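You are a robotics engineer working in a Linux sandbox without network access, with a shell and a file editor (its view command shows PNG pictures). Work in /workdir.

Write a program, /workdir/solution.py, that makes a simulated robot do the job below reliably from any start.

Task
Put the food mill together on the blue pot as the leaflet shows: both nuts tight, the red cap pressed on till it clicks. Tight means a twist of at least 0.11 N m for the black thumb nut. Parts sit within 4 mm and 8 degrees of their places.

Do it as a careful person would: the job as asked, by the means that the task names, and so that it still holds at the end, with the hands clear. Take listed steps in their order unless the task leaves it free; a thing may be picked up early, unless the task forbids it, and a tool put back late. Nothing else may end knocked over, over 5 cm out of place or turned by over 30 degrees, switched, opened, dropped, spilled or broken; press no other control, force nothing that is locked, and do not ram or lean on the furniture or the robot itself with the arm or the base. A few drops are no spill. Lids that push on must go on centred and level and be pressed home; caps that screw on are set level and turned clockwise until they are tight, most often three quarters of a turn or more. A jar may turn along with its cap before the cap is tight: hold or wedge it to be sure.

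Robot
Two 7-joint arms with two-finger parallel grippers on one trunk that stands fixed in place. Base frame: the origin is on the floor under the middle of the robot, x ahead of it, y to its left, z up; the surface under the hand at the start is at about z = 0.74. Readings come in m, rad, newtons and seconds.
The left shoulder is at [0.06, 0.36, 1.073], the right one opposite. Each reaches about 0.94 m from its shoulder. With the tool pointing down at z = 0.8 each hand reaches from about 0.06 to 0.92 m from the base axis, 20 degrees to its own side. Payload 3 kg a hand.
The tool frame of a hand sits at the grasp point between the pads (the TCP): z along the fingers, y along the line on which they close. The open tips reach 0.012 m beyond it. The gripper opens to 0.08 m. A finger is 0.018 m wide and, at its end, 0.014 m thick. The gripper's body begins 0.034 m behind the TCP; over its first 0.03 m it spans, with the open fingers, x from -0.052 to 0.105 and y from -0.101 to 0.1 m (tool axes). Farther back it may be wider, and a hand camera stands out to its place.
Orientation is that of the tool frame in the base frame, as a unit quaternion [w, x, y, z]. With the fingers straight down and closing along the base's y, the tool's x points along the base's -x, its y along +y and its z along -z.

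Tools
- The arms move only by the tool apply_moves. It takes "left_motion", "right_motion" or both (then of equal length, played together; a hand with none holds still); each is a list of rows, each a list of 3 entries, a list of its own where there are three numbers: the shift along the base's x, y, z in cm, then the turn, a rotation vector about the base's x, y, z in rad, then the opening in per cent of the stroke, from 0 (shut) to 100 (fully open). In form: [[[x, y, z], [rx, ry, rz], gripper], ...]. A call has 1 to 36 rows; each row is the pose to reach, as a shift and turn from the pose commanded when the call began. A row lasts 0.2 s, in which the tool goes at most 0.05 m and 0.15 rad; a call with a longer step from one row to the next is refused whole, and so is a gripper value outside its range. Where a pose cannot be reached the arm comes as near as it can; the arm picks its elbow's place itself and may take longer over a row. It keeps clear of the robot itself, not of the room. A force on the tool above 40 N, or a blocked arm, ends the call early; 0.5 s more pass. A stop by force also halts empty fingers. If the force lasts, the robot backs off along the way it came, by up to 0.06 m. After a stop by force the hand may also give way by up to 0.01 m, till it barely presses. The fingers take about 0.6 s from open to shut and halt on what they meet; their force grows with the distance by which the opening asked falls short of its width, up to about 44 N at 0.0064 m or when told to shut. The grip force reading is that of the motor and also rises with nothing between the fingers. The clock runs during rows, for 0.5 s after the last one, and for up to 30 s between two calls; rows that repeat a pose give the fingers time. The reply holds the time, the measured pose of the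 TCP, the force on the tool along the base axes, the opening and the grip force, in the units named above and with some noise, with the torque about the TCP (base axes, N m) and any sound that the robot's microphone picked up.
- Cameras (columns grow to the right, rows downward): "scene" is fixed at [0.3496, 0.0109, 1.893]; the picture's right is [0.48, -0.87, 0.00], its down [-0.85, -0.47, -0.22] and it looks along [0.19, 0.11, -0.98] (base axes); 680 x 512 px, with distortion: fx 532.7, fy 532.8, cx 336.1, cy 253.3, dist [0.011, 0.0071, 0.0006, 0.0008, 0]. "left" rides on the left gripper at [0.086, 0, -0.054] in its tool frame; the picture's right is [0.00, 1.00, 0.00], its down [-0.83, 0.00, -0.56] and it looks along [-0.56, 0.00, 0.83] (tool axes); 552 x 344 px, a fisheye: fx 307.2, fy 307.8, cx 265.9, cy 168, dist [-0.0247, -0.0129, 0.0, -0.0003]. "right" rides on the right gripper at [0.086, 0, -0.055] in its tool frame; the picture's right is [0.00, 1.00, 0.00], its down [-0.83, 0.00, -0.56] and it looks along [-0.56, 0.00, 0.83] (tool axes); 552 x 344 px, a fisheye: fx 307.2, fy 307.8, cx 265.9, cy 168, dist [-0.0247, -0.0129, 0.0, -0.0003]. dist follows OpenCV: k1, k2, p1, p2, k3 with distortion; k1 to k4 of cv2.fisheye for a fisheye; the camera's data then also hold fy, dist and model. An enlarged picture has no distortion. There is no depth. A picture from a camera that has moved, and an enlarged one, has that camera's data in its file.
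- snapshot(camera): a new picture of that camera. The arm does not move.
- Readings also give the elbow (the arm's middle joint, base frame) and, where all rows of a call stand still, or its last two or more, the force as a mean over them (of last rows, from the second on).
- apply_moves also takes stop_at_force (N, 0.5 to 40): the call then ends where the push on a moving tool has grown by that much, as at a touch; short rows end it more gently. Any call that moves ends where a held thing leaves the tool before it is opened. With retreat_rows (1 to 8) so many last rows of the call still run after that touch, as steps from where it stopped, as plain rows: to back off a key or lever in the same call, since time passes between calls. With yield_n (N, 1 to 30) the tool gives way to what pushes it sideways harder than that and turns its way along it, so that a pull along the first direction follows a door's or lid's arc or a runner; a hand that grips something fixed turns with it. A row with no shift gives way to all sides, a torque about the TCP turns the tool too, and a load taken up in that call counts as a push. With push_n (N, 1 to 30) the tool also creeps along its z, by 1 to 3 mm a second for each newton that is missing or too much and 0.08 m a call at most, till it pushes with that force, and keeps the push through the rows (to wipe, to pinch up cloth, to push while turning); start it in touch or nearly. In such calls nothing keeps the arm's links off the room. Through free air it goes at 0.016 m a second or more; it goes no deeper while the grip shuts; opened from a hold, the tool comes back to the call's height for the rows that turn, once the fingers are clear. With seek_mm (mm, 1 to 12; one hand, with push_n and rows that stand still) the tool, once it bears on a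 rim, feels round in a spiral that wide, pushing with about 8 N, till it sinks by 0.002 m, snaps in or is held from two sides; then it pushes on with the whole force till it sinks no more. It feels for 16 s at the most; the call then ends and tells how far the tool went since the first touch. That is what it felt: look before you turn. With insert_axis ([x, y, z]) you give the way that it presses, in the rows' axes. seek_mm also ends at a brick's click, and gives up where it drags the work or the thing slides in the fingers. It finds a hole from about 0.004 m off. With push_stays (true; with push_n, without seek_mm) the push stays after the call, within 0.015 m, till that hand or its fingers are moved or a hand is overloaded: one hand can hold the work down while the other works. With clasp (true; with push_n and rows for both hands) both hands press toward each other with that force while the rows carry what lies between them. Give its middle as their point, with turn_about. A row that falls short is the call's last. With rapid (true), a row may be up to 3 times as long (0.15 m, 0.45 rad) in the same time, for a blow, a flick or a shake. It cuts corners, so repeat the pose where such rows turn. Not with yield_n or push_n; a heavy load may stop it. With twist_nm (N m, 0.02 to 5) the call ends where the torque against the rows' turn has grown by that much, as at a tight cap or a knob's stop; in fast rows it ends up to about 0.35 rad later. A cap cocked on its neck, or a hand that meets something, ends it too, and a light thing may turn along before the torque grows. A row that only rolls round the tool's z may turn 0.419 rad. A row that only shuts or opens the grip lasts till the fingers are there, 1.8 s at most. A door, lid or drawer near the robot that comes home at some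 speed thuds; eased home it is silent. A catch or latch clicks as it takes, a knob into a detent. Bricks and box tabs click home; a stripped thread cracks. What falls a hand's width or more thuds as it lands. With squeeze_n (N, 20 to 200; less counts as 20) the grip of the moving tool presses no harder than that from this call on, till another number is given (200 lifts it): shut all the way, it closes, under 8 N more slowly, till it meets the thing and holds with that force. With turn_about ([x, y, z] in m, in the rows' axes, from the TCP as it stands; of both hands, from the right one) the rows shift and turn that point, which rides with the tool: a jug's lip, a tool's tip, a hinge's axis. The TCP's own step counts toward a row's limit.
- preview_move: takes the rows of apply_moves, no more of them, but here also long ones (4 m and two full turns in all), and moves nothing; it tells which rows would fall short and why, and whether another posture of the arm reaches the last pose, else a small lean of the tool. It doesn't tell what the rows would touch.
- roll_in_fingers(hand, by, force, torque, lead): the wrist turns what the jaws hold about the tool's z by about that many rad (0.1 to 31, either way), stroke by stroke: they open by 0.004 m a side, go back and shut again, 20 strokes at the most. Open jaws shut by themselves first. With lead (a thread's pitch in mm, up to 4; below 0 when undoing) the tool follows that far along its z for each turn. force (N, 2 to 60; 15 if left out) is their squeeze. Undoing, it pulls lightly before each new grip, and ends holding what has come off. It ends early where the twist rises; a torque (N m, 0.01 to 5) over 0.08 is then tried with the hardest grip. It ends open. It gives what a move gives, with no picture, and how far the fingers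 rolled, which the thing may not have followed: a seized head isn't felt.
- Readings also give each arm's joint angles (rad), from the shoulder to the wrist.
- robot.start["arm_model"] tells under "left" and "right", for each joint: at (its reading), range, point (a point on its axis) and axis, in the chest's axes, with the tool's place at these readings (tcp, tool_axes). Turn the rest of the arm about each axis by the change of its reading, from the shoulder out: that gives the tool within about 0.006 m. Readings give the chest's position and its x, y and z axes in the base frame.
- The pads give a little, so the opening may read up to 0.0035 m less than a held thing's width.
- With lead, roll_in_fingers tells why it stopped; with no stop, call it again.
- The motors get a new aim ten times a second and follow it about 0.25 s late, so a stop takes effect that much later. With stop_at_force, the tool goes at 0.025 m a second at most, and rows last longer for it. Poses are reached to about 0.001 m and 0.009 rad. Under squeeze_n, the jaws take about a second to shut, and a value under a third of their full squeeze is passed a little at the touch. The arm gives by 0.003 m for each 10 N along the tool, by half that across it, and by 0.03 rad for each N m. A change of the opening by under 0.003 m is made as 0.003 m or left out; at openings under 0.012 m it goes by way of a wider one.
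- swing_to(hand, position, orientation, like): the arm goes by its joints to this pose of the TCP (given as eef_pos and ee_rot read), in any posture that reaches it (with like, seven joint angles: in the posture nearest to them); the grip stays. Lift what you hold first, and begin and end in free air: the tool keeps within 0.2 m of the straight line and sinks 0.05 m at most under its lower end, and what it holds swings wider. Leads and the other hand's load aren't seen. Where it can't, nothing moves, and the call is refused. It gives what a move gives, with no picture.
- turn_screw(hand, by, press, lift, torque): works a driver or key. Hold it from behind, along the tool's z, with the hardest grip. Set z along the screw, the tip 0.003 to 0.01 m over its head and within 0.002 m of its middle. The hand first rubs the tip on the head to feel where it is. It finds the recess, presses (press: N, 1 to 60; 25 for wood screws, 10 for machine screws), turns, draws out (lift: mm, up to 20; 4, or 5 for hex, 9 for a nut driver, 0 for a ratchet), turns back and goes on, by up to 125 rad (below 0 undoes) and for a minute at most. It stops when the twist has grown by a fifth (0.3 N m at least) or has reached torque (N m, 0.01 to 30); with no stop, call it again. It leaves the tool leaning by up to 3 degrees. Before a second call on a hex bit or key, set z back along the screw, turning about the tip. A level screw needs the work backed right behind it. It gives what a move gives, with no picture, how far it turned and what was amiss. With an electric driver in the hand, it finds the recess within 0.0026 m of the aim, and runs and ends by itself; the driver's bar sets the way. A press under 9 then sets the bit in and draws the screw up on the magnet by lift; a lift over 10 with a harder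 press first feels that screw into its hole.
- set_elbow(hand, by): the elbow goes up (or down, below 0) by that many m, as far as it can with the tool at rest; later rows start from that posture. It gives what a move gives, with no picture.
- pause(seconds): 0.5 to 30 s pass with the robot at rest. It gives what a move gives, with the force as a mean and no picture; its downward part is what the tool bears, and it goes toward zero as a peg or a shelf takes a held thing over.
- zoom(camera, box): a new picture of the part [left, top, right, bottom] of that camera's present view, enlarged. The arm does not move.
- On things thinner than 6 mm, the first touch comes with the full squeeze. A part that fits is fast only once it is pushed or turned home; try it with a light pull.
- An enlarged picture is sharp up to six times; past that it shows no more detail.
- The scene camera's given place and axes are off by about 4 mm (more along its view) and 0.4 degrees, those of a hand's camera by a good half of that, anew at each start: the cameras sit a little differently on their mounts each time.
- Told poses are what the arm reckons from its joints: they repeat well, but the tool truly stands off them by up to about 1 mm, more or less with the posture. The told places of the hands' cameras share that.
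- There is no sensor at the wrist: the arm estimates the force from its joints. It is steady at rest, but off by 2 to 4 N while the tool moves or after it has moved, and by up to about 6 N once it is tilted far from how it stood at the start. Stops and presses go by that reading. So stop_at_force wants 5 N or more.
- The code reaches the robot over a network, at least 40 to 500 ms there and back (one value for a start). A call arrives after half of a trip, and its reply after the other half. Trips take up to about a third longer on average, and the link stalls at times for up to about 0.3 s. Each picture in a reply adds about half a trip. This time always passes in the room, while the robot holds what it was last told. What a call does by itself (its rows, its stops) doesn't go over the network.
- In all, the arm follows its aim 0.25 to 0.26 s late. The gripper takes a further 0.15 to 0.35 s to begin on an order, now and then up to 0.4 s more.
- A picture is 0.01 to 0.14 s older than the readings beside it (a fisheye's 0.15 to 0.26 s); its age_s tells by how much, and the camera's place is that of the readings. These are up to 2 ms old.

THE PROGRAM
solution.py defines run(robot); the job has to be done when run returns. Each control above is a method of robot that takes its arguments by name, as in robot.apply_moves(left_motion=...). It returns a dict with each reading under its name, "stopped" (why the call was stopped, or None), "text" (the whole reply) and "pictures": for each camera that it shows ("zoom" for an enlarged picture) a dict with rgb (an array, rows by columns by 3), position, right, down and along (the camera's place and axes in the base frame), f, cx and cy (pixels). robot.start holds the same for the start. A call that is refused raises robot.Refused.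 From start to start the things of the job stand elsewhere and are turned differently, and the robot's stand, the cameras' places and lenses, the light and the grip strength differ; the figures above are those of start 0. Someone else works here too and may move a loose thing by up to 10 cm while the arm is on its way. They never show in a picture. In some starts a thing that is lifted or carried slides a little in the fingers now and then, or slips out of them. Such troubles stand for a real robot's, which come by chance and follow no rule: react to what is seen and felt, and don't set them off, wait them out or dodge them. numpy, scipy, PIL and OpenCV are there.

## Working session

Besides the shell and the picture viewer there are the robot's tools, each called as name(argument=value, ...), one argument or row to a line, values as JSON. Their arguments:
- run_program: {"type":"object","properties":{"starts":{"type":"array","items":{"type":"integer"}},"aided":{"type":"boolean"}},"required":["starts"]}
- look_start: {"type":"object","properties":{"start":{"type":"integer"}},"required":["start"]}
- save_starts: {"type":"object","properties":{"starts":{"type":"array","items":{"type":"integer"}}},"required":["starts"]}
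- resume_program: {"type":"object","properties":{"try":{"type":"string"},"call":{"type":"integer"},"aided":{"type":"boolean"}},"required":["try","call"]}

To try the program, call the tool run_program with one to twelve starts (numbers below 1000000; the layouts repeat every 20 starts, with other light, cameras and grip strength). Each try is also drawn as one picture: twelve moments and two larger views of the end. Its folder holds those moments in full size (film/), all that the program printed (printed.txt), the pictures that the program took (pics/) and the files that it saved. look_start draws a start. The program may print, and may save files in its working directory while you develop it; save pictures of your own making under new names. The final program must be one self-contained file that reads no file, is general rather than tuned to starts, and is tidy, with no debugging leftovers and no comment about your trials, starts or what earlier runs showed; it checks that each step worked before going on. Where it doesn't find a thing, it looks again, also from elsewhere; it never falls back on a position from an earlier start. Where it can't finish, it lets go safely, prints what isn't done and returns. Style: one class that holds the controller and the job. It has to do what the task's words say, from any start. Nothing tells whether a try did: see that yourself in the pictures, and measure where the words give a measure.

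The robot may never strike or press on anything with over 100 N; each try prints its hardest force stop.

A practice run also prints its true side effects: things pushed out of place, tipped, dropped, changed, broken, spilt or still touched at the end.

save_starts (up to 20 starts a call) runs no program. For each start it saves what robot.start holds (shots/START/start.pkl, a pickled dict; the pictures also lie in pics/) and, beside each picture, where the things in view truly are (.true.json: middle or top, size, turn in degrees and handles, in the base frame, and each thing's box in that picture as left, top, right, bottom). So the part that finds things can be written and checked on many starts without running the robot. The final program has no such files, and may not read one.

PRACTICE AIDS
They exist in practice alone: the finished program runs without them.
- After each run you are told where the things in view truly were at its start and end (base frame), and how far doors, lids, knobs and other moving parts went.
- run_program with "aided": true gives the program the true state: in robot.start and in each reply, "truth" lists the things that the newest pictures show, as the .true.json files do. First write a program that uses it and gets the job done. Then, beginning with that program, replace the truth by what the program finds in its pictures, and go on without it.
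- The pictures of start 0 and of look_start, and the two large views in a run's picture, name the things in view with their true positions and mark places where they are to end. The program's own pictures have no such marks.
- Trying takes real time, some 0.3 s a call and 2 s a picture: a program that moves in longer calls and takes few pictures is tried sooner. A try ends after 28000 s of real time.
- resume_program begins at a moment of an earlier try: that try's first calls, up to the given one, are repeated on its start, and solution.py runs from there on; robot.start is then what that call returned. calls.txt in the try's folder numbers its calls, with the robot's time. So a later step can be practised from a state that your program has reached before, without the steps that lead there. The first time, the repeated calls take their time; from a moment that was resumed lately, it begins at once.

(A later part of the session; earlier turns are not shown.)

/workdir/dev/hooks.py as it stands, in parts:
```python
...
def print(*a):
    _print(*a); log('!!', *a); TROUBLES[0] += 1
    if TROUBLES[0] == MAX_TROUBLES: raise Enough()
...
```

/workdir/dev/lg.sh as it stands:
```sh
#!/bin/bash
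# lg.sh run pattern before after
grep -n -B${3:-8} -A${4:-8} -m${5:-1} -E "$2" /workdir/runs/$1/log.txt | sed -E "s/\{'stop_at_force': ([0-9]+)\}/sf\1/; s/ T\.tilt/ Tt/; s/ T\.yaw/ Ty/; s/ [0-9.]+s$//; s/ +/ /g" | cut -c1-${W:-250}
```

run_program(
  starts=[176,171,164,165,175,179,189,192],
  aided=true,
)

```text
start 176: the program ran to its end; ended at 1587 s after 638 calls; force stops 1, the hardest at 40 N; side effects: none; picture: runs/043_start176/film.png
truly, at the start (base frame, m): blue enamel pot middle [0.56, 0.238, 0.78], turned -101.0 degrees; mill hopper middle [0.589, 0.538, 0.788], turned -89.0 degrees; sieve disc middle [0.686, -0.224, 0.757], turned 177.0 degrees; mill paddle middle [0.518, -0.265, 0.785], turned 102.0 degrees; spacer sleeve middle [0.484, 0.02, 0.762], turned 1.0 degrees; cross bar middle [0.438, 0.264, 0.744], turned 92.0 degrees; mill crank middle [0.508, -0.107, 0.771], turned -24.0 degrees; black thumb nut middle [0.677, 0.089, 0.748], turned 147.0 degrees; black thumb nut middle [0.415, -0.272, 0.748], turned 89.0 degrees; red spindle cap middle [0.471, -0.157, 0.757], turned 88.0 degrees; food mill leaflet middle [0.82, 0.212, 0.873], turned -87.0 degrees; paddle board middle [0.541, -0.095, 0.752], turned -92.0 degrees
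truly, at the end (base frame, m): blue enamel pot middle [0.56, 0.237, 0.78], turned -101.0 degrees; mill hopper middle [0.561, 0.237, 0.841], turned -121.0 degrees; sieve disc middle [0.561, 0.237, 0.812], turned -97.0 degrees; mill paddle middle [0.561, 0.237, 0.851], turned 60.0 degrees; spacer sleeve middle [0.561, 0.236, 0.845], turned -3.0 degrees; cross bar middle [0.561, 0.237, 0.864], turned 59.0 degrees; mill crank middle [0.588, 0.221, 0.89], turned -30.0 degrees; black thumb nut middle [0.611, 0.321, 0.876], turned 76.0 degrees; black thumb nut middle [0.51, 0.153, 0.876], turned 65.0 degrees; red spindle cap middle [0.562, 0.236, 0.892], turned 94.0 degrees; hopper board middle [0.544, 0.537, 0.744], turned -89.0 degrees
TEST {'cap', 'crank', 'paddle', 'nut 2'}
disc: the disc slipped out of the fingers
paddle: TEST paddle slid 34
nut 2: TEST nut 2 slid 12
crank: TEST crank slid 13
cap: the cap is no longer where it was
cap: TEST cap slid 18
the food mill is together
end t=1586.5 calls=638 cpu=177 real=2011

start 171: the program ran to its end; ended at 1682 s after 659 calls; force stops 0; side effects: none; picture: runs/043_start171/film.png
truly, at the start (base frame, m): blue enamel pot middle [0.749, 0.263, 0.78], turned -141.0 degrees; mill hopper middle [0.699, 0.545, 0.788], turned -89.0 degrees; sieve disc middle [0.79, -0.262, 0.754], turned -26.0 degrees; mill paddle middle [0.811, 0.051, 0.787], turned -60.0 degrees; spacer sleeve middle [0.702, 0.119, 0.754], turned -56.0 degrees; cross bar middle [0.557, 0.517, 0.752], turned 82.0 degrees; mill crank middle [0.704, -0.098, 0.771], turned 93.0 degrees; black thumb nut middle [0.587, 0.06, 0.752], turned 179.0 degrees; black thumb nut middle [0.534, 0.142, 0.748], turned 46.0 degrees; red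 spindle cap middle [0.616, -0.21, 0.757], turned -157.0 degrees; paddle board middle [0.714, -0.098, 0.752], turned -93.0 degrees; hopper board middle [0.654, 0.544, 0.744], turned -89.0 degrees
truly, at the end (base frame, m): blue enamel pot middle [0.749, 0.263, 0.78], turned -141.0 degrees; mill hopper middle [0.75, 0.262, 0.841], turned -120.0 degrees; sieve disc middle [0.751, 0.262, 0.812], turned 28.0 degrees; mill paddle middle [0.751, 0.262, 0.85], turned -121.0 degrees; spacer sleeve middle [0.751, 0.261, 0.845], turned 178.0 degrees; cross bar middle [0.75, 0.261, 0.864], turned 60.0 degrees; mill crank middle [0.777, 0.246, 0.89], turned -31.0 degrees; black thumb nut middle [0.7, 0.177, 0.876], turned 133.0 degrees; black thumb nut middle [0.8, 0.346, 0.876], turned 72.0 degrees; red spindle cap middle [0.751, 0.261, 0.893], turned -131.0 degrees; hopper board middle [0.654, 0.544, 0.744], turned -89.0 degrees
TEST {'nut 1', 'paddle', 'cap', 'disc'}
disc: TEST disc slid 9
disc: the disc is no longer where it was
paddle: TEST paddle slid 27
nut 1: TEST nut 1 slid 10
cap: TEST cap slid 15
the food mill is together
end t=1682.3 calls=659 cpu=211 real=2106

start 164: the program ran to its end; ended at 1862 s after 737 calls; force stops 0; side effects: none; picture: runs/043_start164/film.png
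truly, at the start (base frame, m): blue enamel pot middle [0.614, 0.187, 0.78], turned 11.0 degrees; mill hopper middle [0.576, 0.504, 0.788], turned -79.0 degrees; sieve disc middle [0.61, -0.19, 0.757], turned -90.0 degrees; mill paddle middle [0.61, -0.06, 0.794], turned -90.0 degrees; spacer sleeve middle [0.671, -0.311, 0.754], turned 52.0 degrees; cross bar middle [0.419, 0.455, 0.752], turned -102.0 degrees; mill crank middle [0.505, -0.164, 0.771], turned -90.0 degrees; black thumb nut middle [0.385, 0.128, 0.748], turned 58.0 degrees; black thumb nut middle [0.459, -0.084, 0.756], turned 37.0 degrees; red spindle cap middle [0.412, -0.153, 0.757], turned -119.0 degrees; paddle board middle [0.53, -0.125, 0.752], turned -90.0 degrees; food mill leaflet middle [0.903, 0.201, 0.873], turned -85.0 degrees; hopper board middle [0.532, 0.495, 0.744], turned -79.0 degrees
truly, at the end (base frame, m): blue enamel pot middle [0.614, 0.186, 0.78], turned 11.0 degrees; mill hopper middle [0.615, 0.186, 0.841], turned -126.0 degrees; sieve disc middle [0.615, 0.186, 0.812], turned -133.0 degrees; mill paddle middle [0.615, 0.186, 0.851], turned 54.0 degrees; spacer sleeve middle [0.615, 0.185, 0.845], turned 107.0 degrees; cross bar middle [0.615, 0.186, 0.864], turned -126.0 degrees; mill crank middle [0.64, 0.167, 0.891], turned -36.0 degrees; black thumb nut middle [0.673, 0.265, 0.876], turned 15.0 degrees; black thumb nut middle [0.557, 0.107, 0.876], turned 31.0 degrees; red spindle cap middle [0.616, 0.185, 0.891], turned -89.0 degrees; hopper board middle [0.532, 0.495, 0.744], turned -79.0 degrees
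TEST {'paddle', 'bar', 'cap', 'nut 1'}
disc: the disc is no longer where it was
disc: the disc won't go into its place
paddle: TEST paddle slid 33
bar: TEST bar slid 10
nut 1: TEST nut 1 slid 22
cap: TEST cap slid 24
the food mill is together
end t=1861.9 calls=737 cpu=189 real=2259

start 165: the program ran to its end; ended at 399 s after 218 calls; force stops 0; side effects: none; picture: runs/043_start165/film.png
truly, at the start (base frame, m): blue enamel pot middle [0.673, 0.266, 0.78], turned -11.0 degrees; mill hopper middle [0.672, 0.522, 0.788], turned -95.0 degrees; sieve disc middle [0.743, -0.176, 0.757], turned -68.0 degrees; mill paddle middle [0.656, 0.082, 0.79], turned -133.0 degrees; spacer sleeve middle [0.532, 0.259, 0.754], turned 2.0 degrees; cross bar middle [0.546, 0.626, 0.752], turned -104.0 degrees; mill crank middle [0.635, -0.101, 0.771], turned 108.0 degrees; black thumb nut middle [0.458, 0.003, 0.748], turned 32.0 degrees; black thumb nut middle [0.548, 0.167, 0.748], turned -72.0 degrees; red spindle cap middle [0.788, 0.042, 0.757], turned -45.0 degrees; hopper board middle [0.628, 0.526, 0.744], turned -95.0 degrees; paddle board middle [0.661, -0.051, 0.752], turned -87.0 degrees
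truly, at the end (base frame, m): blue enamel pot middle [0.674, 0.266, 0.78], turned -11.0 degrees; mill hopper middle [0.674, 0.267, 0.841], turned -114.0 degrees; sieve disc middle [0.681, 0.265, 0.818], turned -126.0 degrees; mill paddle middle [0.656, 0.083, 0.79], turned -133.0 degrees; spacer sleeve middle [0.532, 0.259, 0.754], turned 2.0 degrees; cross bar middle [0.546, 0.626, 0.752], turned -104.0 degrees; mill crank middle [0.635, -0.101, 0.771], turned 108.0 degrees; black thumb nut middle [0.458, 0.003, 0.748], turned 32.0 degrees; black thumb nut middle [0.548, 0.167, 0.748], turned -72.0 degrees; red spindle cap middle [0.788, 0.042, 0.757], turned -45.0 degrees; hopper board middle [0.628, 0.526, 0.744], turned -95.0 degrees
TEST {'nut 2', 'paddle', 'hopper', 'sleeve'}
hopper: TEST hopper slid 16
disc: the disc slipped out of the fingers
disc: the disc slipped out of the fingers
disc: no hand can take the disc
disc: no hand can take the disc
disc: no hand can take the disc
disc: no hand can take the disc
disc: no hand can take the disc
disc: no hand can take the disc
disc: no hand can take the disc
disc: no hand can take the disc
disc: no hand can take the disc
disc: no hand can take the disc
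not done: disc, paddle, sleeve, bar, nut 1, nut 2, crank, cap
end t=398.9 calls=218 cpu=80 real=547

start 175: the program ran to its end; ended at 1420 s after 579 calls; force stops 0; side effects: none; picture: runs/043_start175/film.png
truly, at the start (base frame, m): blue enamel pot middle [0.669, 0.116, 0.78], turned 168.0 degrees; mill hopper middle [0.681, 0.409, 0.788], turned -90.0 degrees; sieve disc middle [0.787, -0.238, 0.756], turned -146.0 degrees; mill paddle middle [0.509, 0.005, 0.783], turned -175.0 degrees; spacer sleeve middle [0.603, -0.392, 0.754], turned 91.0 degrees; cross bar middle [0.483, 0.308, 0.751], turned -99.0 degrees; mill crank middle [0.594, -0.272, 0.771], turned -26.0 degrees; black thumb nut middle [0.54, -0.201, 0.756], turned -159.0 degrees; black thumb nut middle [0.743, -0.053, 0.748], turned -92.0 degrees; red spindle cap middle [0.68, -0.154, 0.757], turned -44.0 degrees; paddle board middle [0.63, -0.225, 0.752], turned -90.0 degrees
truly, at the end (base frame, m): blue enamel pot middle [0.668, 0.115, 0.78], turned 168.0 degrees; mill hopper middle [0.668, 0.116, 0.841], turned -127.0 degrees; sieve disc middle [0.669, 0.117, 0.812], turned -117.0 degrees; mill paddle middle [0.669, 0.116, 0.851], turned -127.0 degrees; spacer sleeve middle [0.669, 0.116, 0.845], turned 151.0 degrees; cross bar middle [0.668, 0.116, 0.864], turned -127.0 degrees; mill crank middle [0.694, 0.097, 0.891], turned -37.0 degrees; black thumb nut middle [0.608, 0.038, 0.876], turned -177.0 degrees; black thumb nut middle [0.728, 0.194, 0.876], turned 63.0 degrees; red spindle cap middle [0.67, 0.115, 0.891], turned -104.0 degrees
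TEST {'bar', 'paddle', 'crank', 'nut 1'}
paddle: TEST paddle slid 33
bar: TEST bar slid 9
nut 1: TEST nut 1 slid 12
crank: TEST crank slid 13
the food mill is together
end t=1420.3 calls=579 cpu=164 real=1860

start 179: the program ran to its end; ended at 1786 s after 679 calls; force stops 0; side effects: none; picture: runs/043_start179/film.png
truly, at the start (base frame, m): blue enamel pot middle [0.649, 0.1, 0.78], turned -129.0 degrees; mill hopper middle [0.626, 0.467, 0.788], turned -89.0 degrees; sieve disc middle [0.66, -0.24, 0.757], turned -90.0 degrees; mill paddle middle [0.761, -0.077, 0.784], turned 0.0 degrees; spacer sleeve middle [0.506, 0.051, 0.754], turned 170.0 degrees; cross bar middle [0.475, 0.198, 0.744], turned 111.0 degrees; mill crank middle [0.555, -0.214, 0.771], turned -90.0 degrees; black thumb nut middle [0.448, 0.037, 0.748], turned 169.0 degrees; black thumb nut middle [0.399, -0.322, 0.748], turned 33.0 degrees; red spindle cap middle [0.74, -0.364, 0.749], turned -146.0 degrees; paddle board middle [0.58, -0.175, 0.752], turned -90.0 degrees; food mill leaflet middle [0.917, 0.115, 0.873], turned -86.0 degrees
truly, at the end (base frame, m): blue enamel pot middle [0.649, 0.1, 0.78], turned -129.0 degrees; mill hopper middle [0.649, 0.1, 0.841], turned -122.0 degrees; sieve disc middle [0.648, 0.1, 0.812], turned -82.0 degrees; mill paddle middle [0.649, 0.1, 0.851], turned 59.0 degrees; spacer sleeve middle [0.649, 0.099, 0.845], turned 74.0 degrees; cross bar middle [0.649, 0.1, 0.864], turned 58.0 degrees; mill crank middle [0.676, 0.084, 0.89], turned -31.0 degrees; black thumb nut middle [0.7, 0.184, 0.876], turned -166.0 degrees; black thumb nut middle [0.597, 0.017, 0.876], turned 45.0 degrees; red spindle cap middle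 [0.651, 0.099, 0.892], turned -86.0 degrees; hopper board middle [0.581, 0.466, 0.744], turned -89.0 degrees
TEST {'bar', 'paddle', 'nut 2', 'disc'}
disc: TEST disc slid 19
paddle: TEST paddle slid 33
bar: TEST bar slid 23
bar: the bar is no longer where it was
nut 2: TEST nut 2 slid 19
the food mill is together
end t=1786.2 calls=679 cpu=184 real=2048

start 189: the program ran to its end; ended at 1862 s after 727 calls; force stops 0; side effects: none; picture: runs/043_start189/film.png
truly, at the start (base frame, m): blue enamel pot middle [0.663, 0.233, 0.78], turned -69.0 degrees; mill hopper middle [0.642, 0.589, 0.788], turned -9.0 degrees; sieve disc middle [0.696, -0.198, 0.755], turned 99.0 degrees; mill paddle middle [0.77, 0.072, 0.789], turned -1.0 degrees; spacer sleeve middle [0.564, -0.135, 0.762], turned -108.0 degrees; cross bar middle [0.586, 0.4, 0.749], turned -171.0 degrees; mill crank middle [0.606, -0.025, 0.771], turned 69.0 degrees; black thumb nut middle [0.5, -0.04, 0.756], turned 41.0 degrees; black thumb nut middle [0.526, 0.171, 0.748], turned -66.0 degrees; red spindle cap middle [0.488, -0.102, 0.757], turned -36.0 degrees; paddle board middle [0.641, -0.041, 0.752], turned -96.0 degrees; hopper board middle [0.648, 0.552, 0.744], turned -86.0 degrees
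truly, at the end (base frame, m): blue enamel pot middle [0.667, 0.23, 0.78], turned -73.0 degrees; mill hopper middle [0.667, 0.23, 0.841], turned -105.0 degrees; sieve disc middle [0.667, 0.229, 0.812], turned 170.0 degrees; mill paddle middle [0.667, 0.229, 0.851], turned -105.0 degrees; spacer sleeve middle [0.667, 0.229, 0.845], turned -110.0 degrees; cross bar middle [0.667, 0.23, 0.864], turned -105.0 degrees; mill crank middle [0.697, 0.221, 0.891], turned -15.0 degrees; black thumb nut middle [0.642, 0.135, 0.876], turned 74.0 degrees; black thumb nut middle [0.692, 0.325, 0.876], turned -165.0 degrees; red spindle cap middle [0.668, 0.229, 0.891], turned -5.0 degrees; hopper board middle [0.648, 0.552, 0.744], turned -86.0 degrees
TEST {'paddle', 'nut 1', 'disc', 'nut 2'}
disc: TEST disc slid 15
paddle: TEST paddle slid 26
bar: the bar slipped out of the fingers
nut 1: TEST nut 1 slid 10
nut 1: the nut 1 slipped out of the fingers
nut 1: the nut 1 slipped out of the fingers
nut 1: nut 1 isn't tight yet
nut 2: TEST nut 2 slid 17
the food mill is together
end t=1862.0 calls=727 cpu=235 real=2177

start 192: the program ran to its end; ended at 1558 s after 620 calls; force stops 0; side effects: none; picture: runs/043_start192/film.png
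truly, at the start (base frame, m): blue enamel pot middle [0.575, 0.252, 0.78], turned 17.0 degrees; mill hopper middle [0.632, 0.482, 0.788], turned -3.0 degrees; sieve disc middle [0.459, -0.105, 0.757], turned 155.0 degrees; mill paddle middle [0.685, 0.094, 0.784], turned 86.0 degrees; spacer sleeve middle [0.776, -0.183, 0.754], turned -178.0 degrees; cross bar middle [0.487, 0.644, 0.752], turned -103.0 degrees; mill crank middle [0.565, -0.028, 0.771], turned -115.0 degrees; black thumb nut middle [0.433, 0.148, 0.748], turned -50.0 degrees; black thumb nut middle [0.733, 0.157, 0.748], turned -16.0 degrees; red spindle cap middle [0.446, -0.292, 0.749], turned 155.0 degrees; hopper board middle [0.585, 0.527, 0.744], turned -101.0 degrees; paddle board middle [0.58, -0.075, 0.752], turned -90.0 degrees; food mill leaflet middle [0.905, 0.281, 0.873], turned -80.0 degrees
truly, at the end (base frame, m): blue enamel pot middle [0.575, 0.252, 0.78], turned 17.0 degrees; mill hopper middle [0.576, 0.253, 0.841], turned -91.0 degrees; sieve disc middle [0.576, 0.252, 0.812], turned -165.0 degrees; mill paddle middle [0.576, 0.252, 0.851], turned 89.0 degrees; spacer sleeve middle [0.577, 0.252, 0.845], turned 178.0 degrees; cross bar middle [0.576, 0.252, 0.864], turned -91.0 degrees; mill crank middle [0.608, 0.251, 0.89], turned -1.0 degrees; black thumb nut middle [0.574, 0.155, 0.876], turned -48.0 degrees; black thumb nut middle [0.578, 0.351, 0.876], turned -13.0 degrees; red spindle cap middle [0.578, 0.251, 0.893], turned -175.0 degrees; hopper board middle [0.585, 0.527, 0.744], turned -101.0 degrees
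TEST {'paddle', 'crank', 'bar', 'cap'}
paddle: TEST paddle slid 27
bar: TEST bar slid 22
crank: TEST crank slid 10
cap: TEST cap slid 24
the food mill is together
end t=1558.2 calls=620 cpu=156 real=1888
```

```bash
cd /workdir && dev/lg.sh 043_start165 "disc slipped" 14 30 2 | cut -c1-230 | head -90; echo ======; dev/lg.sh 043_start176 "passed its limit" 8 6 1
```

```text
53-pick #97 t=169.6 cpu=33 disc right
54- fit23 #99 disc q=0.99 at [ 742.6 -175.7 747.9] moved [ 0.1 0.4 -0.1] tilt 0.6 yaw -0.0 err [-0.4 0.4 -0.1] Tt 0 Ty -68.0
55- #101 t=184.0 r [ 743.1 -172.7 770.3] w 0.033 F [-0.9, -0.4, 0.3] M [0.0, -0.13, 0.09] sf8 
56-set_down #103 t=187.1 cpu=33
57- #105 t=196.8 r [581.1 2.9 782.4] w 0.0172 F [-0.9, -1.0, 1.4] M [0.14, -0.11, 0.03] sf9 
58- #106 t=200.6 r [580.7 3.2 770.8] w 0.0172 F [-0.4, 1.0, 2.5] M [-0.02, -0.11, 0.0] sf6 STOP stopped in row 16 (right hand): the force on the tool changed by as much as was 
59-release #106 t=200.6 cpu=33
60- fit24 #112 disc q=0.99 at [579.7 -0. 748.4] moved [-0.5 -0.2 0.1] tilt 0.1 yaw 0.0 err [-0.3 -0. 0.4] Tt 0 Ty -68.0
61-plan_fitting #112 t=208.5 cpu=34 disc
62- -> left pitch/yaw at pick [0. 0. 0.] -90 goal 30
63-pick #112 t=208.5 cpu=36 disc left
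64- fit25 #116 disc q=0.98 at [580.5 0.3 748. ] moved [ 0.8 0.3 -0.4] tilt 0.4 yaw 0.0 err [ 0.5 0.3 -0. ] Tt 0 Ty -68.0
65- #118 t=225.2 l [580.3 -2.2 770.4] w 0.033 F [0.7, -0.1, 2.5] M [-0.1, 0.1, 0.15] sf8 
66- #120 t=227.7 l [580.2 -2.7 807.1] w 0.0 F [0.4, 0.1, -2.2] M [-0.1, -0.03, 0.12] STOP stopped in row 5 (left hand): the held thing left the tool; the commanded pose i
67:!! disc: the disc slipped out of the fingers
68-recover #120 t=227.7 cpu=36
69-find_mill #121 t=229.1 cpu=36
70- fit26 #125 hopper q=0.90 at [674.3 267.4 800. ] moved [-0.2 0.1 -0.1] tilt 0.3 yaw 66.6 err [ 0.2 0.2 -0.5] Tt 0 Ty -114.0
71-install #125 t=235.9 cpu=37 disc J [[0.283, 0.246, -0.082], [-0.134, -0.503, -0.56]]
72- fit27 #129 disc q=0.95 at [581.4 0.5 748.5] moved [0.9 0.3 0.5] tilt 0.4 yaw 0.0 err [0.4 0.5 0.5] Tt 0 Ty -68.0
73- fit28 #129 disc q=0.95 at [581.4 0.5 748.5] moved [0.9 0.3 0.5] tilt 0.4 yaw 0.0 err [0.4 0.6 0.5] Tt 0 Ty -68.0
74-plan_fitting #129 t=242.1 cpu=39 disc
75- -> left pitch/yaw at pick [0. 0. 0.] 0 goal -60
76-pick #129 t=242.1 cpu=41 disc left
77- fit29 #131 disc q=0.99 at [581.4 0.6 748.1] moved [-0. 0.1 -0.4] tilt 0.3 yaw 0.0 err [0.4 0.6 0.1] Tt 0 Ty -68.0
78- #133 t=253.0 l [584.2 1. 770.8] w 0.033 F [0.8, -0.9, 0.0] M [0.04, 0.1, 0.09] sf8 
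79-line_up #135 t=256.1 cpu=41 -1.047 J [[0.637, 0.592, -0.038], [-0.134, -0.503, -0.56]]
80- #136 t=259.3 l [699.7 267.2 950.5] w 0.0 F [1.4, 0.3, -1.0] M [-0.05, 0.05, 0.17] heard: thud | STOP stopped in row 12 (left hand): the held thing left the tool; the commanded pose | HEARD 'thud'
81:!! disc: the disc slipped out of the fingers
82-recover #136 t=259.3 cpu=41
83-find_mill #137 t=260.5 cpu=41
84- fit30 #141 hopper q=0.98 at [674.8 267.1 799.9] moved [ 0.5 -0.3 -0.2] tilt 0.3 yaw 66.5 err [ 0.6 0. -0.6] Tt 0 Ty -114.0
85-install #141 t=266.0 cpu=42 disc J [[0.281, 0.248, -0.082], [-0.134, -0.503, -0.56]]
86- fit31 #145 disc q=0.49 at [679.4 266.6 808.6] moved [ 5.1 -0.8 5.6] tilt 2.6 yaw -57.0 err [-1.4 1.3 -0.4] Tt 11 Ty -126.0
87- fit32 #145 disc q=0.94 at [682.9 265.4 809.3] moved [ 8.6 -2. 6.2] tilt 11.5 yaw -57.0 err [0.1 0.7 0.1] Tt 11 Ty -126.0
88-plan_fitting #145 t=271.6 cpu=44 disc
89-plan_transfer #145 t=271.6 cpu=44 disc
90-make_room #145 t=271.6 cpu=46 disc 0.0
91-!! disc: no hand can take the disc
92-recover #145 t=271.6 cpu=46
93-find_mill #145 t=271.6 cpu=46
94- fit33 #149 hopper q=0.97 at [674.4 267.2 799.8] moved [-0.3 0. -0.2] tilt 0.3 yaw 66.7 err [ 0.2 0. -0.7] Tt 0 Ty -114.0
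95-install #149 t=280.0 cpu=47 disc J [[0.267, 0.244, -0.066], [-0.134, -0.503, -0.559]]
96- fit34 #153 disc q=0.94 at [683.2 265.6 809.1] moved [ 0.3 0.1 -0.1] tilt 11.5 yaw -57.0 err [ 0.4 0.8 -0. ] Tt 11 Ty -126.0
97-plan_fitting #153 t=285.7 cpu=48 disc
98-plan_transfer #153 t=285.7 cpu=48 disc
99-make_room #153 t=285.7 cpu=50 disc 0.0
100-!! disc: no hand can take the disc
101-recover #153 t=285.7 cpu=50
102-find_mill #153 t=285.7 cpu=50
103- fit35 #157 hopper q=0.98 at [674.6 267.1 799.9] moved [ 0.1 -0.1 -0.1] tilt 0.2 yaw 66.5 err [ 0.4 0. -0.6] Tt 0 Ty -114.0
104-install #157 t=293.4 cpu=51 disc J [[0.253, 0.246, -0.052], [-0.134, -0.503, -0.559]]
105- fit36 #161 disc q=0.92 at [683.1 265.7 809.1] moved [-0.1 0.2 -0.1] tilt 11.5 yaw -57.0 err [ 0.3 0.9 -0.1] Tt 11 Ty -126.0
106-plan_fitting #161 t=299.1 cpu=51 disc
107-plan_transfer #161 t=299.1 cpu=52 disc
108-make_room #161 t=299.1 cpu=54 disc 0.0
109-!! disc: no hand can take the disc
110-recover #161 t=299.1 cpu=54
111-find_mill #161 t=299.1 cpu=54
======
139- ecc drag [ 0.9 -0.4]
140- ecc after [0. 0.]
141- fit69 #273 bar q=0.99 at [437.1 264.2 740.2] moved [-0.9 2.2 0.2] tilt 1.2 yaw 92.1 err [-0.8 0.2 0.2] Tt 0 Ty 92.0
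142-plan_fitting #273 t=497.4 cpu=77 bar
143-plan_transfer #273 t=497.4 cpu=77 bar
144- -> left pitch/yaw at pick [-12. -0.4 0. ] -88 goal (array([440., 0., 740.]), 0)
145-pick #273 t=497.4 cpu=79 bar left
146- fit70 #275 bar q=1.00 at [437.9 263.6 739.5] moved [ 0.8 -0.6 -0.7] tilt 0.1 yaw 92.0 err [-0.1 -0.4 -0.5] Tt 0 Ty 92.0
147: #277 t=509.1 l [434.9 366.2 754.1] w 0.0381 F [2.2, -0.8, 3.9] M [0.28, 0.38, -0.36] sf8 STOP stopped in row 11 (left hand): the force on the tool passed its limit at 40 N (t
148-set_down #279 t=512.4 cpu=79
149- #281 t=523.2 l [351.4 52.7 775. ] w 0.0216 F [1.1, -0.3, 0.7] M [0.17, 0.27, 0.04] sf9 
150- #282 t=527.1 l [351.4 51.8 761.9] w 0.0216 F [3.1, -1.2, 2.6] M [0.26, 0.29, 0.12] sf6 STOP stopped in row 16 (left hand): the force on the tool changed by as much as was a
151-release #282 t=527.1 cpu=79
152- fit71 #288 bar q=1.00 at [439.7 0.6 747.7] moved [-0.4 0.7 0. ] tilt 0.3 yaw 149.6 err [-0.3 0.6 -0.3] Tt 0 Ty 150.0
153-plan_fitting #288 t=535.6 cpu=80 bar
```

```bash
cd /workdir && cat src/20_models.py | sed -n 60,205p; ls runs/043_start165/*.jpg | tail -5; ls runs/043_start165/state*
```

```text
            radius = np.hypot(points[..., 0], points[..., 1])
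            turn = wrap(np.arctan2(points[..., 1], points[..., 0]) - 60 * DEG, np.pi) / (60 * DEG)
            above = points[..., 2] - np.interp(turn, (-1, 1), size[1:])
            outside = np.maximum.reduce([radius - size[0], (np.abs(turn) - 1) * radius, above, -4 * MM - above])
        else:
            z0, z1, outer0, outer1, inner0, inner1, x = size
            z = points[..., 2]
            part = np.clip((z - z0) / (z1 - z0), 0, 1)
            radius = np.hypot(points[..., 0] - x, points[..., 1])
            outside = np.maximum.reduce([z0 - z, z - z1, radius - outer0 - part * (outer1 - outer0),
                                         inner0 + part * (inner1 - inner0) - radius])
        nearest = np.minimum(nearest, outside)
    return nearest


def skin(solids, step):
    """Points spread over the surfaces of solids."""
    def steps(low, high):
        return np.linspace(low, high, int(np.ceil((high - low) / step)) + 1)

    clouds = []
    for form, size in solids:
        if form == "box":
            grid = np.stack(np.meshgrid(*map(steps, size[0], size[1])), -1).reshape(-1, 3)
            clouds.append(grid[gap([(form, size)], grid) > -1e-6])
            continue
        if form == "blades":
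            radius, turn = (grid.ravel() for grid in np.meshgrid(steps(0, size[0]), np.linspace(0, 120 * DEG, 25)))
            blade = np.c_[radius * np.cos(turn), radius * np.sin(turn), np.interp(turn, (0, 120 * DEG), size[1:])]
            clouds += [blade, blade * [-1, -1, 1]]
            continue
        z0, z1, outer0, outer1, inner0, inner1, x = size
        for z in steps(z0, z1):
            outer, inner = (np.interp(z, (z0, z1), ends) for ends in ((outer0, outer1), (inner0, inner1)))
            for radius in steps(max(inner, 0), outer) if z == z1 else [outer]:
                angle = steps(0, 2 * np.pi * radius) / max(radius, 1e-9)
                clouds.append(np.c_[x + radius * np.cos(angle), radius * np.sin(angle), np.full(len(angle), z)])
    return np.vstack(clouds)


def shape(edges, solids, period=0.0, step=4 * MM):
    """Edges to fit, and solids that hide them and take up room.

    The shape looks the same after a turn by period about z (0: after any turn).
    """
    cloud = skin(solids, step)
    low, high = cloud.min(0), cloud.max(0)
    middle = (low + high) / 2
    return SimpleNamespace(edges=np.vstack(edges), groups=edges, solids=solids, cloud=cloud, period=period,
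                           middle=middle, height=high[2], radius=length(cloud - middle).max())


def blade_edges():
    turn = np.linspace(0, 120 * DEG, 25)
    rim = np.c_[45.2 * np.cos(turn), 45.2 * np.sin(turn), np.linspace(22.0, 2.2, 25)]
    spokes = [line(end * [0.3, 0.3, 1], end, 10) for end in (rim[0], rim[-1])]
    return [twofold(edge) for edge in [curve(rim)] + spokes]


def knurl(z):
    turn = np.linspace(0, 2 * np.pi, 73)
    radius = 11.35 + 0.43 * np.cos(12 * turn)
    return curve(np.c_[radius * np.cos(turn), radius * np.sin(turn), np.full(73, z)])


SHAPES = {
    "pot": shape(
        [circle(75, 80, 72), circle(72, 80, 72), wall(75, 10, 76, 10)],
        [ring(0, 80, 75, 72), ring(0, 3, 75)]),
    "hopper": shape(
        [circle(86, 60, 72), circle(83, 60, 72), circle(43, 3, 36),
         twofold(line((112, -12, 59.6), (112, 12, 59.6), 6)),
         twofold(np.vstack([line((90, y, 59.6), (110, y, 59.6), 5) for y in (-13.8, 13.8)])),
         twofold(wall(3, 62, 79, 6, x=98.1))],
        [ring(3, 60, (53, 86), (50, 83)), ring(0, 3, 53, 43), ring(20, 23, 80, 62),
         box(86, 111.8, -13.6, 13.6, 50, 59.6), box(-111.8, -86, -13.6, 13.6, 50, 59.6),
         ring(60, 81, 3, x=98.1), ring(60, 81, 3, x=-98.1)], np.pi),
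    "disc": shape(
        [circle(48.5, 3, 72), circle(9, 18, 28), circle(3.45, 18, 20), wall(9, 6, 17, 4)],
        [ring(0, 3, 48.5), ring(3, 18, 9, 3.45)]),
    "paddle": shape(
        blade_edges() + [circle(12.5, 24, 24), wall(12.5, 14, 23, 3), wall(5, 26, 61, 14), wall(3, 75, 84, 6),
                         circle(2, 86.2, 10),
                         twofold(np.vstack([line((3.55, y, 63), (3.55, y, 72), 4) for y in (-3.55, 3.55)]))],
        [ring(0, 13, 3), ring(13, 24, 12.5), ring(24, 62, 5), box(-3.55, 3.55, -3.55, 3.55, 62, 74),
         ring(74, 86, 3), blades(45, 21.8, 2)], np.pi),
    "sleeve": shape(
        [circle(10, 28, 36), circle(5.5, 28, 24), wall(10, 2, 26, 10), circle(10, 0, 24), circle(5.5, 0, 16)],
        [ring(0, 28, 10, 5.5)]),
    "bar": shape(
        [rectangle(-112, 112, 11, 8, 44, 6), circle(5.55, 8, 20), twofold(circle(3.5, 8, 14, x=98.1))],
        [box(-112, 112, -11, 11, 0, 8)], np.pi),
    "bar on hopper": shape(
        [rectangle(-112, 112, 11, 8, 44, 6), circle(86, 0, 72), circle(83, 0, 72)],
        [box(-112, 112, -11, 11, 0, 8), ring(-57, 0, (53, 86), (50, 83))], np.pi),
    "stud": shape(
        [wall(3, 1, 10.5, 10), circle(2.1, 13, 16), circle(3, 0.1, 16)],
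        [ring(0, 11, 3), ring(11, 13, (3, 2.1))]),
    "nut": shape(
        [knurl(16), circle(3.3, 16, 20), wall(11.9, 5, 15, 8), knurl(4.5)[::2],
         circle(8, 0, 28), wall(8, 0.5, 4, 2), circle(3.3, 0, 20)],
        [ring(4.5, 16, 11.2, 3.3), ring(0, 4.5, 8, 3.3)], 30 * DEG),
    "crank": shape(
        [rectangle(-9.7, 9.7, 9.78, 12.08, 7, 7), rectangle(-4, 4, 4, 12.08, 5, 5),
         rectangle(-9.7, 9.7, 9.78, 0.4, 5, 5),
         twofold(np.vstack([line((9.65, y, 1), (9.65, y, 11), 4) for y in (-9.77, 9.77)])),
         np.vstack([line((12, y, 7.3), (58, y, 7.3), 12) for y in (-7.76, 7.76)]),
         np.vstack([line((12, y, 1.63), (58, y, 1.63), 8) for y in (-7.76, 7.76)]),
         wall(11.85, 29, 40, 6, x=55.95), circle(11.7, 42.8, 24, x=55.95), circle(5.9, 7.6, 14, x=55.95)],
        [box(-9.65, 9.65, -9.75, 9.75, 0, 12), box(9.65, 64, -7.7, 7.7, 1.6, 7.2),
         ring(7, 26, (5, 11.5), x=55.95), ring(26, 42.8, 11.4, x=55.95), ring(42.8, 46, (11, 7), x=55.95)],
        2 * np.pi),
    "cap": shape(
        [circle(10, 14.8, 36), wall(10, 1, 14, 8), circle(10, 0, 28)],
        [ring(0, 14.8, 10), ring(14.8, 18, (10, 2))]),
    "bush": shape(
        [circle(9, 16, 28), circle(3.5, 16, 20)],
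        [ring(0, 16, 9, 3.5)]),
    "leaflet": shape(
        [line((1, -205, 2), (1, 205, 2), 30)] + [line((6, y, 6), (62, y, 86), 20) for y in (-210, 210)],
        [box(0.7 * z, 0.7 * z + 12, -210, 210, z, z + 12) for z in range(0, 265, 12)], 2 * np.pi, 12 * MM),
}


def finger_shape(opening):
    """The edges of both finger tips in the tool frame, to find the camera's mount by."""
    ends = [((8.0, 1.5, 10.4), (8.05, 8.7, 10.5)), ((8.3, 9.9, 10.3), (8.3, 13.6, 10.3)),
            ((8.9, 9.45, 9.6), (9.1, 9.35, -5.0)), ((8.95, 1.7, -5.4), (9.05, 8.6, -5.5)),
            ((-8.15, 0.7, -5.6), (-8.0, 7.2, -5.85)), ((8.0, 8.0, -5.9), (-7.4, 8.0, -5.9)),
            ((8.85, 14.3, 9.2), (8.9, 14.4, -5.0))]
    edges = np.vstack([line(a, b, int(length(np.subtract(a, b)))) for a, b in ends]) + [0, opening / 2, 0, 0, 0, 0, 0]
    edges = np.vstack([edges, edges * [1, -1, 1, 1, -1, 1, 1]])
    return SimpleNamespace(edges=edges, solids=[], cloud=edges[:, :3], middle=np.zeros(3), radius=0.01)


def finger_solids(opening):
    inner, solids = opening / MM / 2, []
    for y0, y1, z0, z1 in ((0, 15, -6.5, 12), (8, 21, -15, -6.5), (12, 27, -26, -15), (10, 27, -34, -26)):
        solids += [box(-9.5, 9.5, inner + y0, inner + y1, z0, z1), box(-9.5, 9.5, -inner - y1, -inner - y0, z0, z1)]
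    return solids


HAND_BODY = [box(-40, 40, -108, 108, -125, -34), box(0, 111, -34, 34, -125, -34), box(-55, 0, -34, 34, -125, -50),
             ring(-260, -100, 60)]
HAND_CORNERS = np.array([(x, side * y, -34) for x, y in ((-52, 28), (105, 28), (-34, 102), (34, 102))
                         for side in (-1, 1)]) * MM
runs/043_start165/fit046_disc.jpg
runs/043_start165/fit047_hopper.jpg
runs/043_start165/fit048_disc.jpg
runs/043_start165/fit049_hopper.jpg
runs/043_start165/fit050_disc.jpg
runs/043_start165/state_125_install.pkl
runs/043_start165/state_135_line_up.pkl
runs/043_start165/state_141_install.pkl
runs/043_start165/state_149_install.pkl
runs/043_start165/state_157_install.pkl
runs/043_start165/state_165_install.pkl
runs/043_start165/state_173_install.pkl
runs/043_start165/state_181_install.pkl
runs/043_start165/state_189_install.pkl
runs/043_start165/state_197_install.pkl
runs/043_start165/state_205_install.pkl
runs/043_start165/state_213_install.pkl
runs/043_start165/state_40_install.pkl
runs/043_start165/state_50_line_up.pkl
runs/043_start165/state_60_install.pkl
runs/043_start165/state_70_line_up.pkl
runs/043_start165/state_78_insert.pkl
runs/043_start165/state_92_install.pkl
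```

```bash
cd /workdir && cat > solution.py <<'EOF'
import numpy as np, cv2
from scipy.spatial.transform import Rotation
def show(r, tag):
    print(tag, r["t"], r["left_eef_pos"], "w", r["left_gripper_width"], "F", r["left_ft_force"], "M", r["left_ft_torque"], "J", r["left_joint angles"], (r["stopped"] or "")[:70], r.get("heard"))
def run(robot):
    r = robot.start; show(r, "start"); print(r["left_ee_rot"], r["left_elbow"])
    w, x, y, z = r["left_ee_rot"]; axis = Rotation.from_quat([x, y, z, w]).as_matrix()[:, 2]
    for k in range(15):
        r = robot.apply_moves(left_motion=[[(axis * 0.2).tolist(), [0, 0, 0], 47.1]] * 3)
        show(r, k)
        if np.linalg.norm(r["left_ft_force"]) > 15 or r["stopped"]: break
    for cam in ("scene", "left"):
        r = robot.snapshot(camera=cam)
        cv2.imwrite(cam + "_now.png", r["pictures"][cam]["rgb"][..., ::-1])
    r = robot.zoom(camera="scene", box=[180, 170, 400, 380]); cv2.imwrite("z_now.png", r["pictures"]["zoom"]["rgb"][..., ::-1])
EOF
```

```text
(no output)
```

resume_program(
  try="043_start176",
  call=276,
)

```text
start 176: the program ran to its end; ended at 526 s after 18 calls; force stops 0; side effects: none; picture: runs/044_start176/film.png
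truly, at the start (base frame, m): blue enamel pot middle [0.56, 0.238, 0.78], turned -101.0 degrees; mill hopper middle [0.589, 0.538, 0.788], turned -89.0 degrees; sieve disc middle [0.686, -0.224, 0.757], turned 177.0 degrees; mill paddle middle [0.518, -0.265, 0.785], turned 102.0 degrees; spacer sleeve middle [0.484, 0.02, 0.762], turned 1.0 degrees; cross bar middle [0.438, 0.264, 0.744], turned 92.0 degrees; mill crank middle [0.508, -0.107, 0.771], turned -24.0 degrees; black thumb nut middle [0.677, 0.089, 0.748], turned 147.0 degrees; black thumb nut middle [0.415, -0.272, 0.748], turned 89.0 degrees; red spindle cap middle [0.471, -0.157, 0.757], turned 88.0 degrees; food mill leaflet middle [0.82, 0.212, 0.873], turned -87.0 degrees; paddle board middle [0.541, -0.095, 0.752], turned -92.0 degrees
truly, at the end (base frame, m): blue enamel pot middle [0.56, 0.238, 0.78], turned -101.0 degrees; mill hopper middle [0.56, 0.238, 0.841], turned -119.0 degrees; sieve disc middle [0.561, 0.238, 0.812], turned -96.0 degrees; mill paddle middle [0.56, 0.238, 0.85], turned 61.0 degrees; spacer sleeve middle [0.56, 0.237, 0.845], turned -2.0 degrees; cross bar middle [0.438, 0.264, 0.744], turned 92.0 degrees; mill crank middle [0.508, -0.107, 0.771], turned -24.0 degrees; black thumb nut middle [0.677, 0.089, 0.748], turned 147.0 degrees; black thumb nut middle [0.415, -0.272, 0.748], turned 89.0 degrees; red spindle cap middle [0.471, -0.157, 0.757], turned 88.0 degrees; hopper board middle [0.544, 0.537, 0.744], turned -89.0 degrees; food mill leaflet middle [0.82, 0.212, 0.873], turned -87.0 degrees
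start 506.2 [0.4343, 0.3727, 0.7815] w 0.0381 F [1.0, 0.5, 1.2] M [0.15, 0.08, 0.03] J [-0.164, 0.255, 0.175, 2.71, 0.787, 0.234, -2.302]  None
[0.077, 0.69, 0.716, -0.071] [0.2179, 0.3719, 1.358]
0 507.4 [0.4341, 0.3714, 0.7796] w 0.0381 F [1.2, 0.3, 2.0] M [0.1, 0.21, 0.08] J [-0.166, 0.262, 0.18, 2.709, 0.794, 0.229, -2.307]  None
1 508.7 [0.4343, 0.3716, 0.7773] w 0.0381 F [1.0, -0.3, 2.5] M [0.21, 0.2, -0.12] J [-0.169, 0.271, 0.183, 2.705, 0.801, 0.223, -2.314]  None
2 509.9 [0.4342, 0.3716, 0.7755] w 0.0381 F [0.6, -0.3, 2.6] M [0.08, -0.12, -0.02] J [-0.173, 0.278, 0.187, 2.702, 0.808, 0.218, -2.321]  None
3 511.2 [0.4343, 0.3706, 0.7734] w 0.0381 F [0.9, 0.0, 2.6] M [0.26, 0.0, -0.09] J [-0.175, 0.286, 0.194, 2.7, 0.815, 0.213, -2.327]  None
4 512.5 [0.4345, 0.3704, 0.771] w 0.0381 F [0.7, 0.1, 1.9] M [0.31, -0.03, 0.12] J [-0.178, 0.295, 0.199, 2.697, 0.824, 0.206, -2.335]  None
5 513.7 [0.4344, 0.3698, 0.7692] w 0.0381 F [0.0, -0.2, 2.7] M [0.34, 0.01, 0.08] J [-0.182, 0.304, 0.204, 2.693, 0.831, 0.201, -2.34]  None
6 515.0 [0.4342, 0.3698, 0.7671] w 0.0381 F [-0.2, -0.9, 2.3] M [0.28, -0.05, 0.13] J [-0.185, 0.311, 0.209, 2.69, 0.838, 0.195, -2.347]  None
7 516.2 [0.4344, 0.3689, 0.7653] w 0.0381 F [0.6, -1.3, 1.9] M [0.22, 0.14, -0.02] J [-0.188, 0.319, 0.215, 2.686, 0.845, 0.188, -2.353]  None
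8 517.5 [0.4344, 0.3688, 0.7631] w 0.0381 F [-0.1, -1.0, 1.1] M [0.18, 0.1, -0.02] J [-0.192, 0.326, 0.22, 2.684, 0.85, 0.183, -2.36]  None
9 518.7 [0.4345, 0.3679, 0.7611] w 0.0381 F [-0.7, -0.5, 1.2] M [0.17, -0.07, 0.08] J [-0.195, 0.335, 0.225, 2.681, 0.857, 0.178, -2.365]  None
10 520.0 [0.4346, 0.3679, 0.7591] w 0.0381 F [0.1, -1.3, 2.5] M [0.26, 0.01, 0.15] J [-0.199, 0.344, 0.23, 2.677, 0.862, 0.173, -2.37]  None
11 521.2 [0.4346, 0.3679, 0.7571] w 0.0381 F [0.5, -0.9, 2.7] M [0.34, 0.14, 0.08] J [-0.202, 0.351, 0.236, 2.674, 0.869, 0.168, -2.377]  None
12 522.5 [0.4347, 0.367, 0.7553] w 0.0381 F [0.6, -1.4, 2.4] M [0.4, -0.04, -0.01] J [-0.206, 0.36, 0.241, 2.67, 0.874, 0.162, -2.382]  None
13 523.8 [0.4348, 0.3669, 0.7539] w 0.0381 F [0.9, -1.2, 4.3] M [0.02, 0.19, 0.07] J [-0.206, 0.365, 0.241, 2.669, 0.874, 0.161, -2.381]  None
14 525.0 [0.4348, 0.3669, 0.7538] w 0.0381 F [-0.1, 0.6, 11.4] M [0.08, 0.35, 0.05] J [-0.197, 0.365, 0.232, 2.669, 0.866, 0.162, -2.37]  None
```

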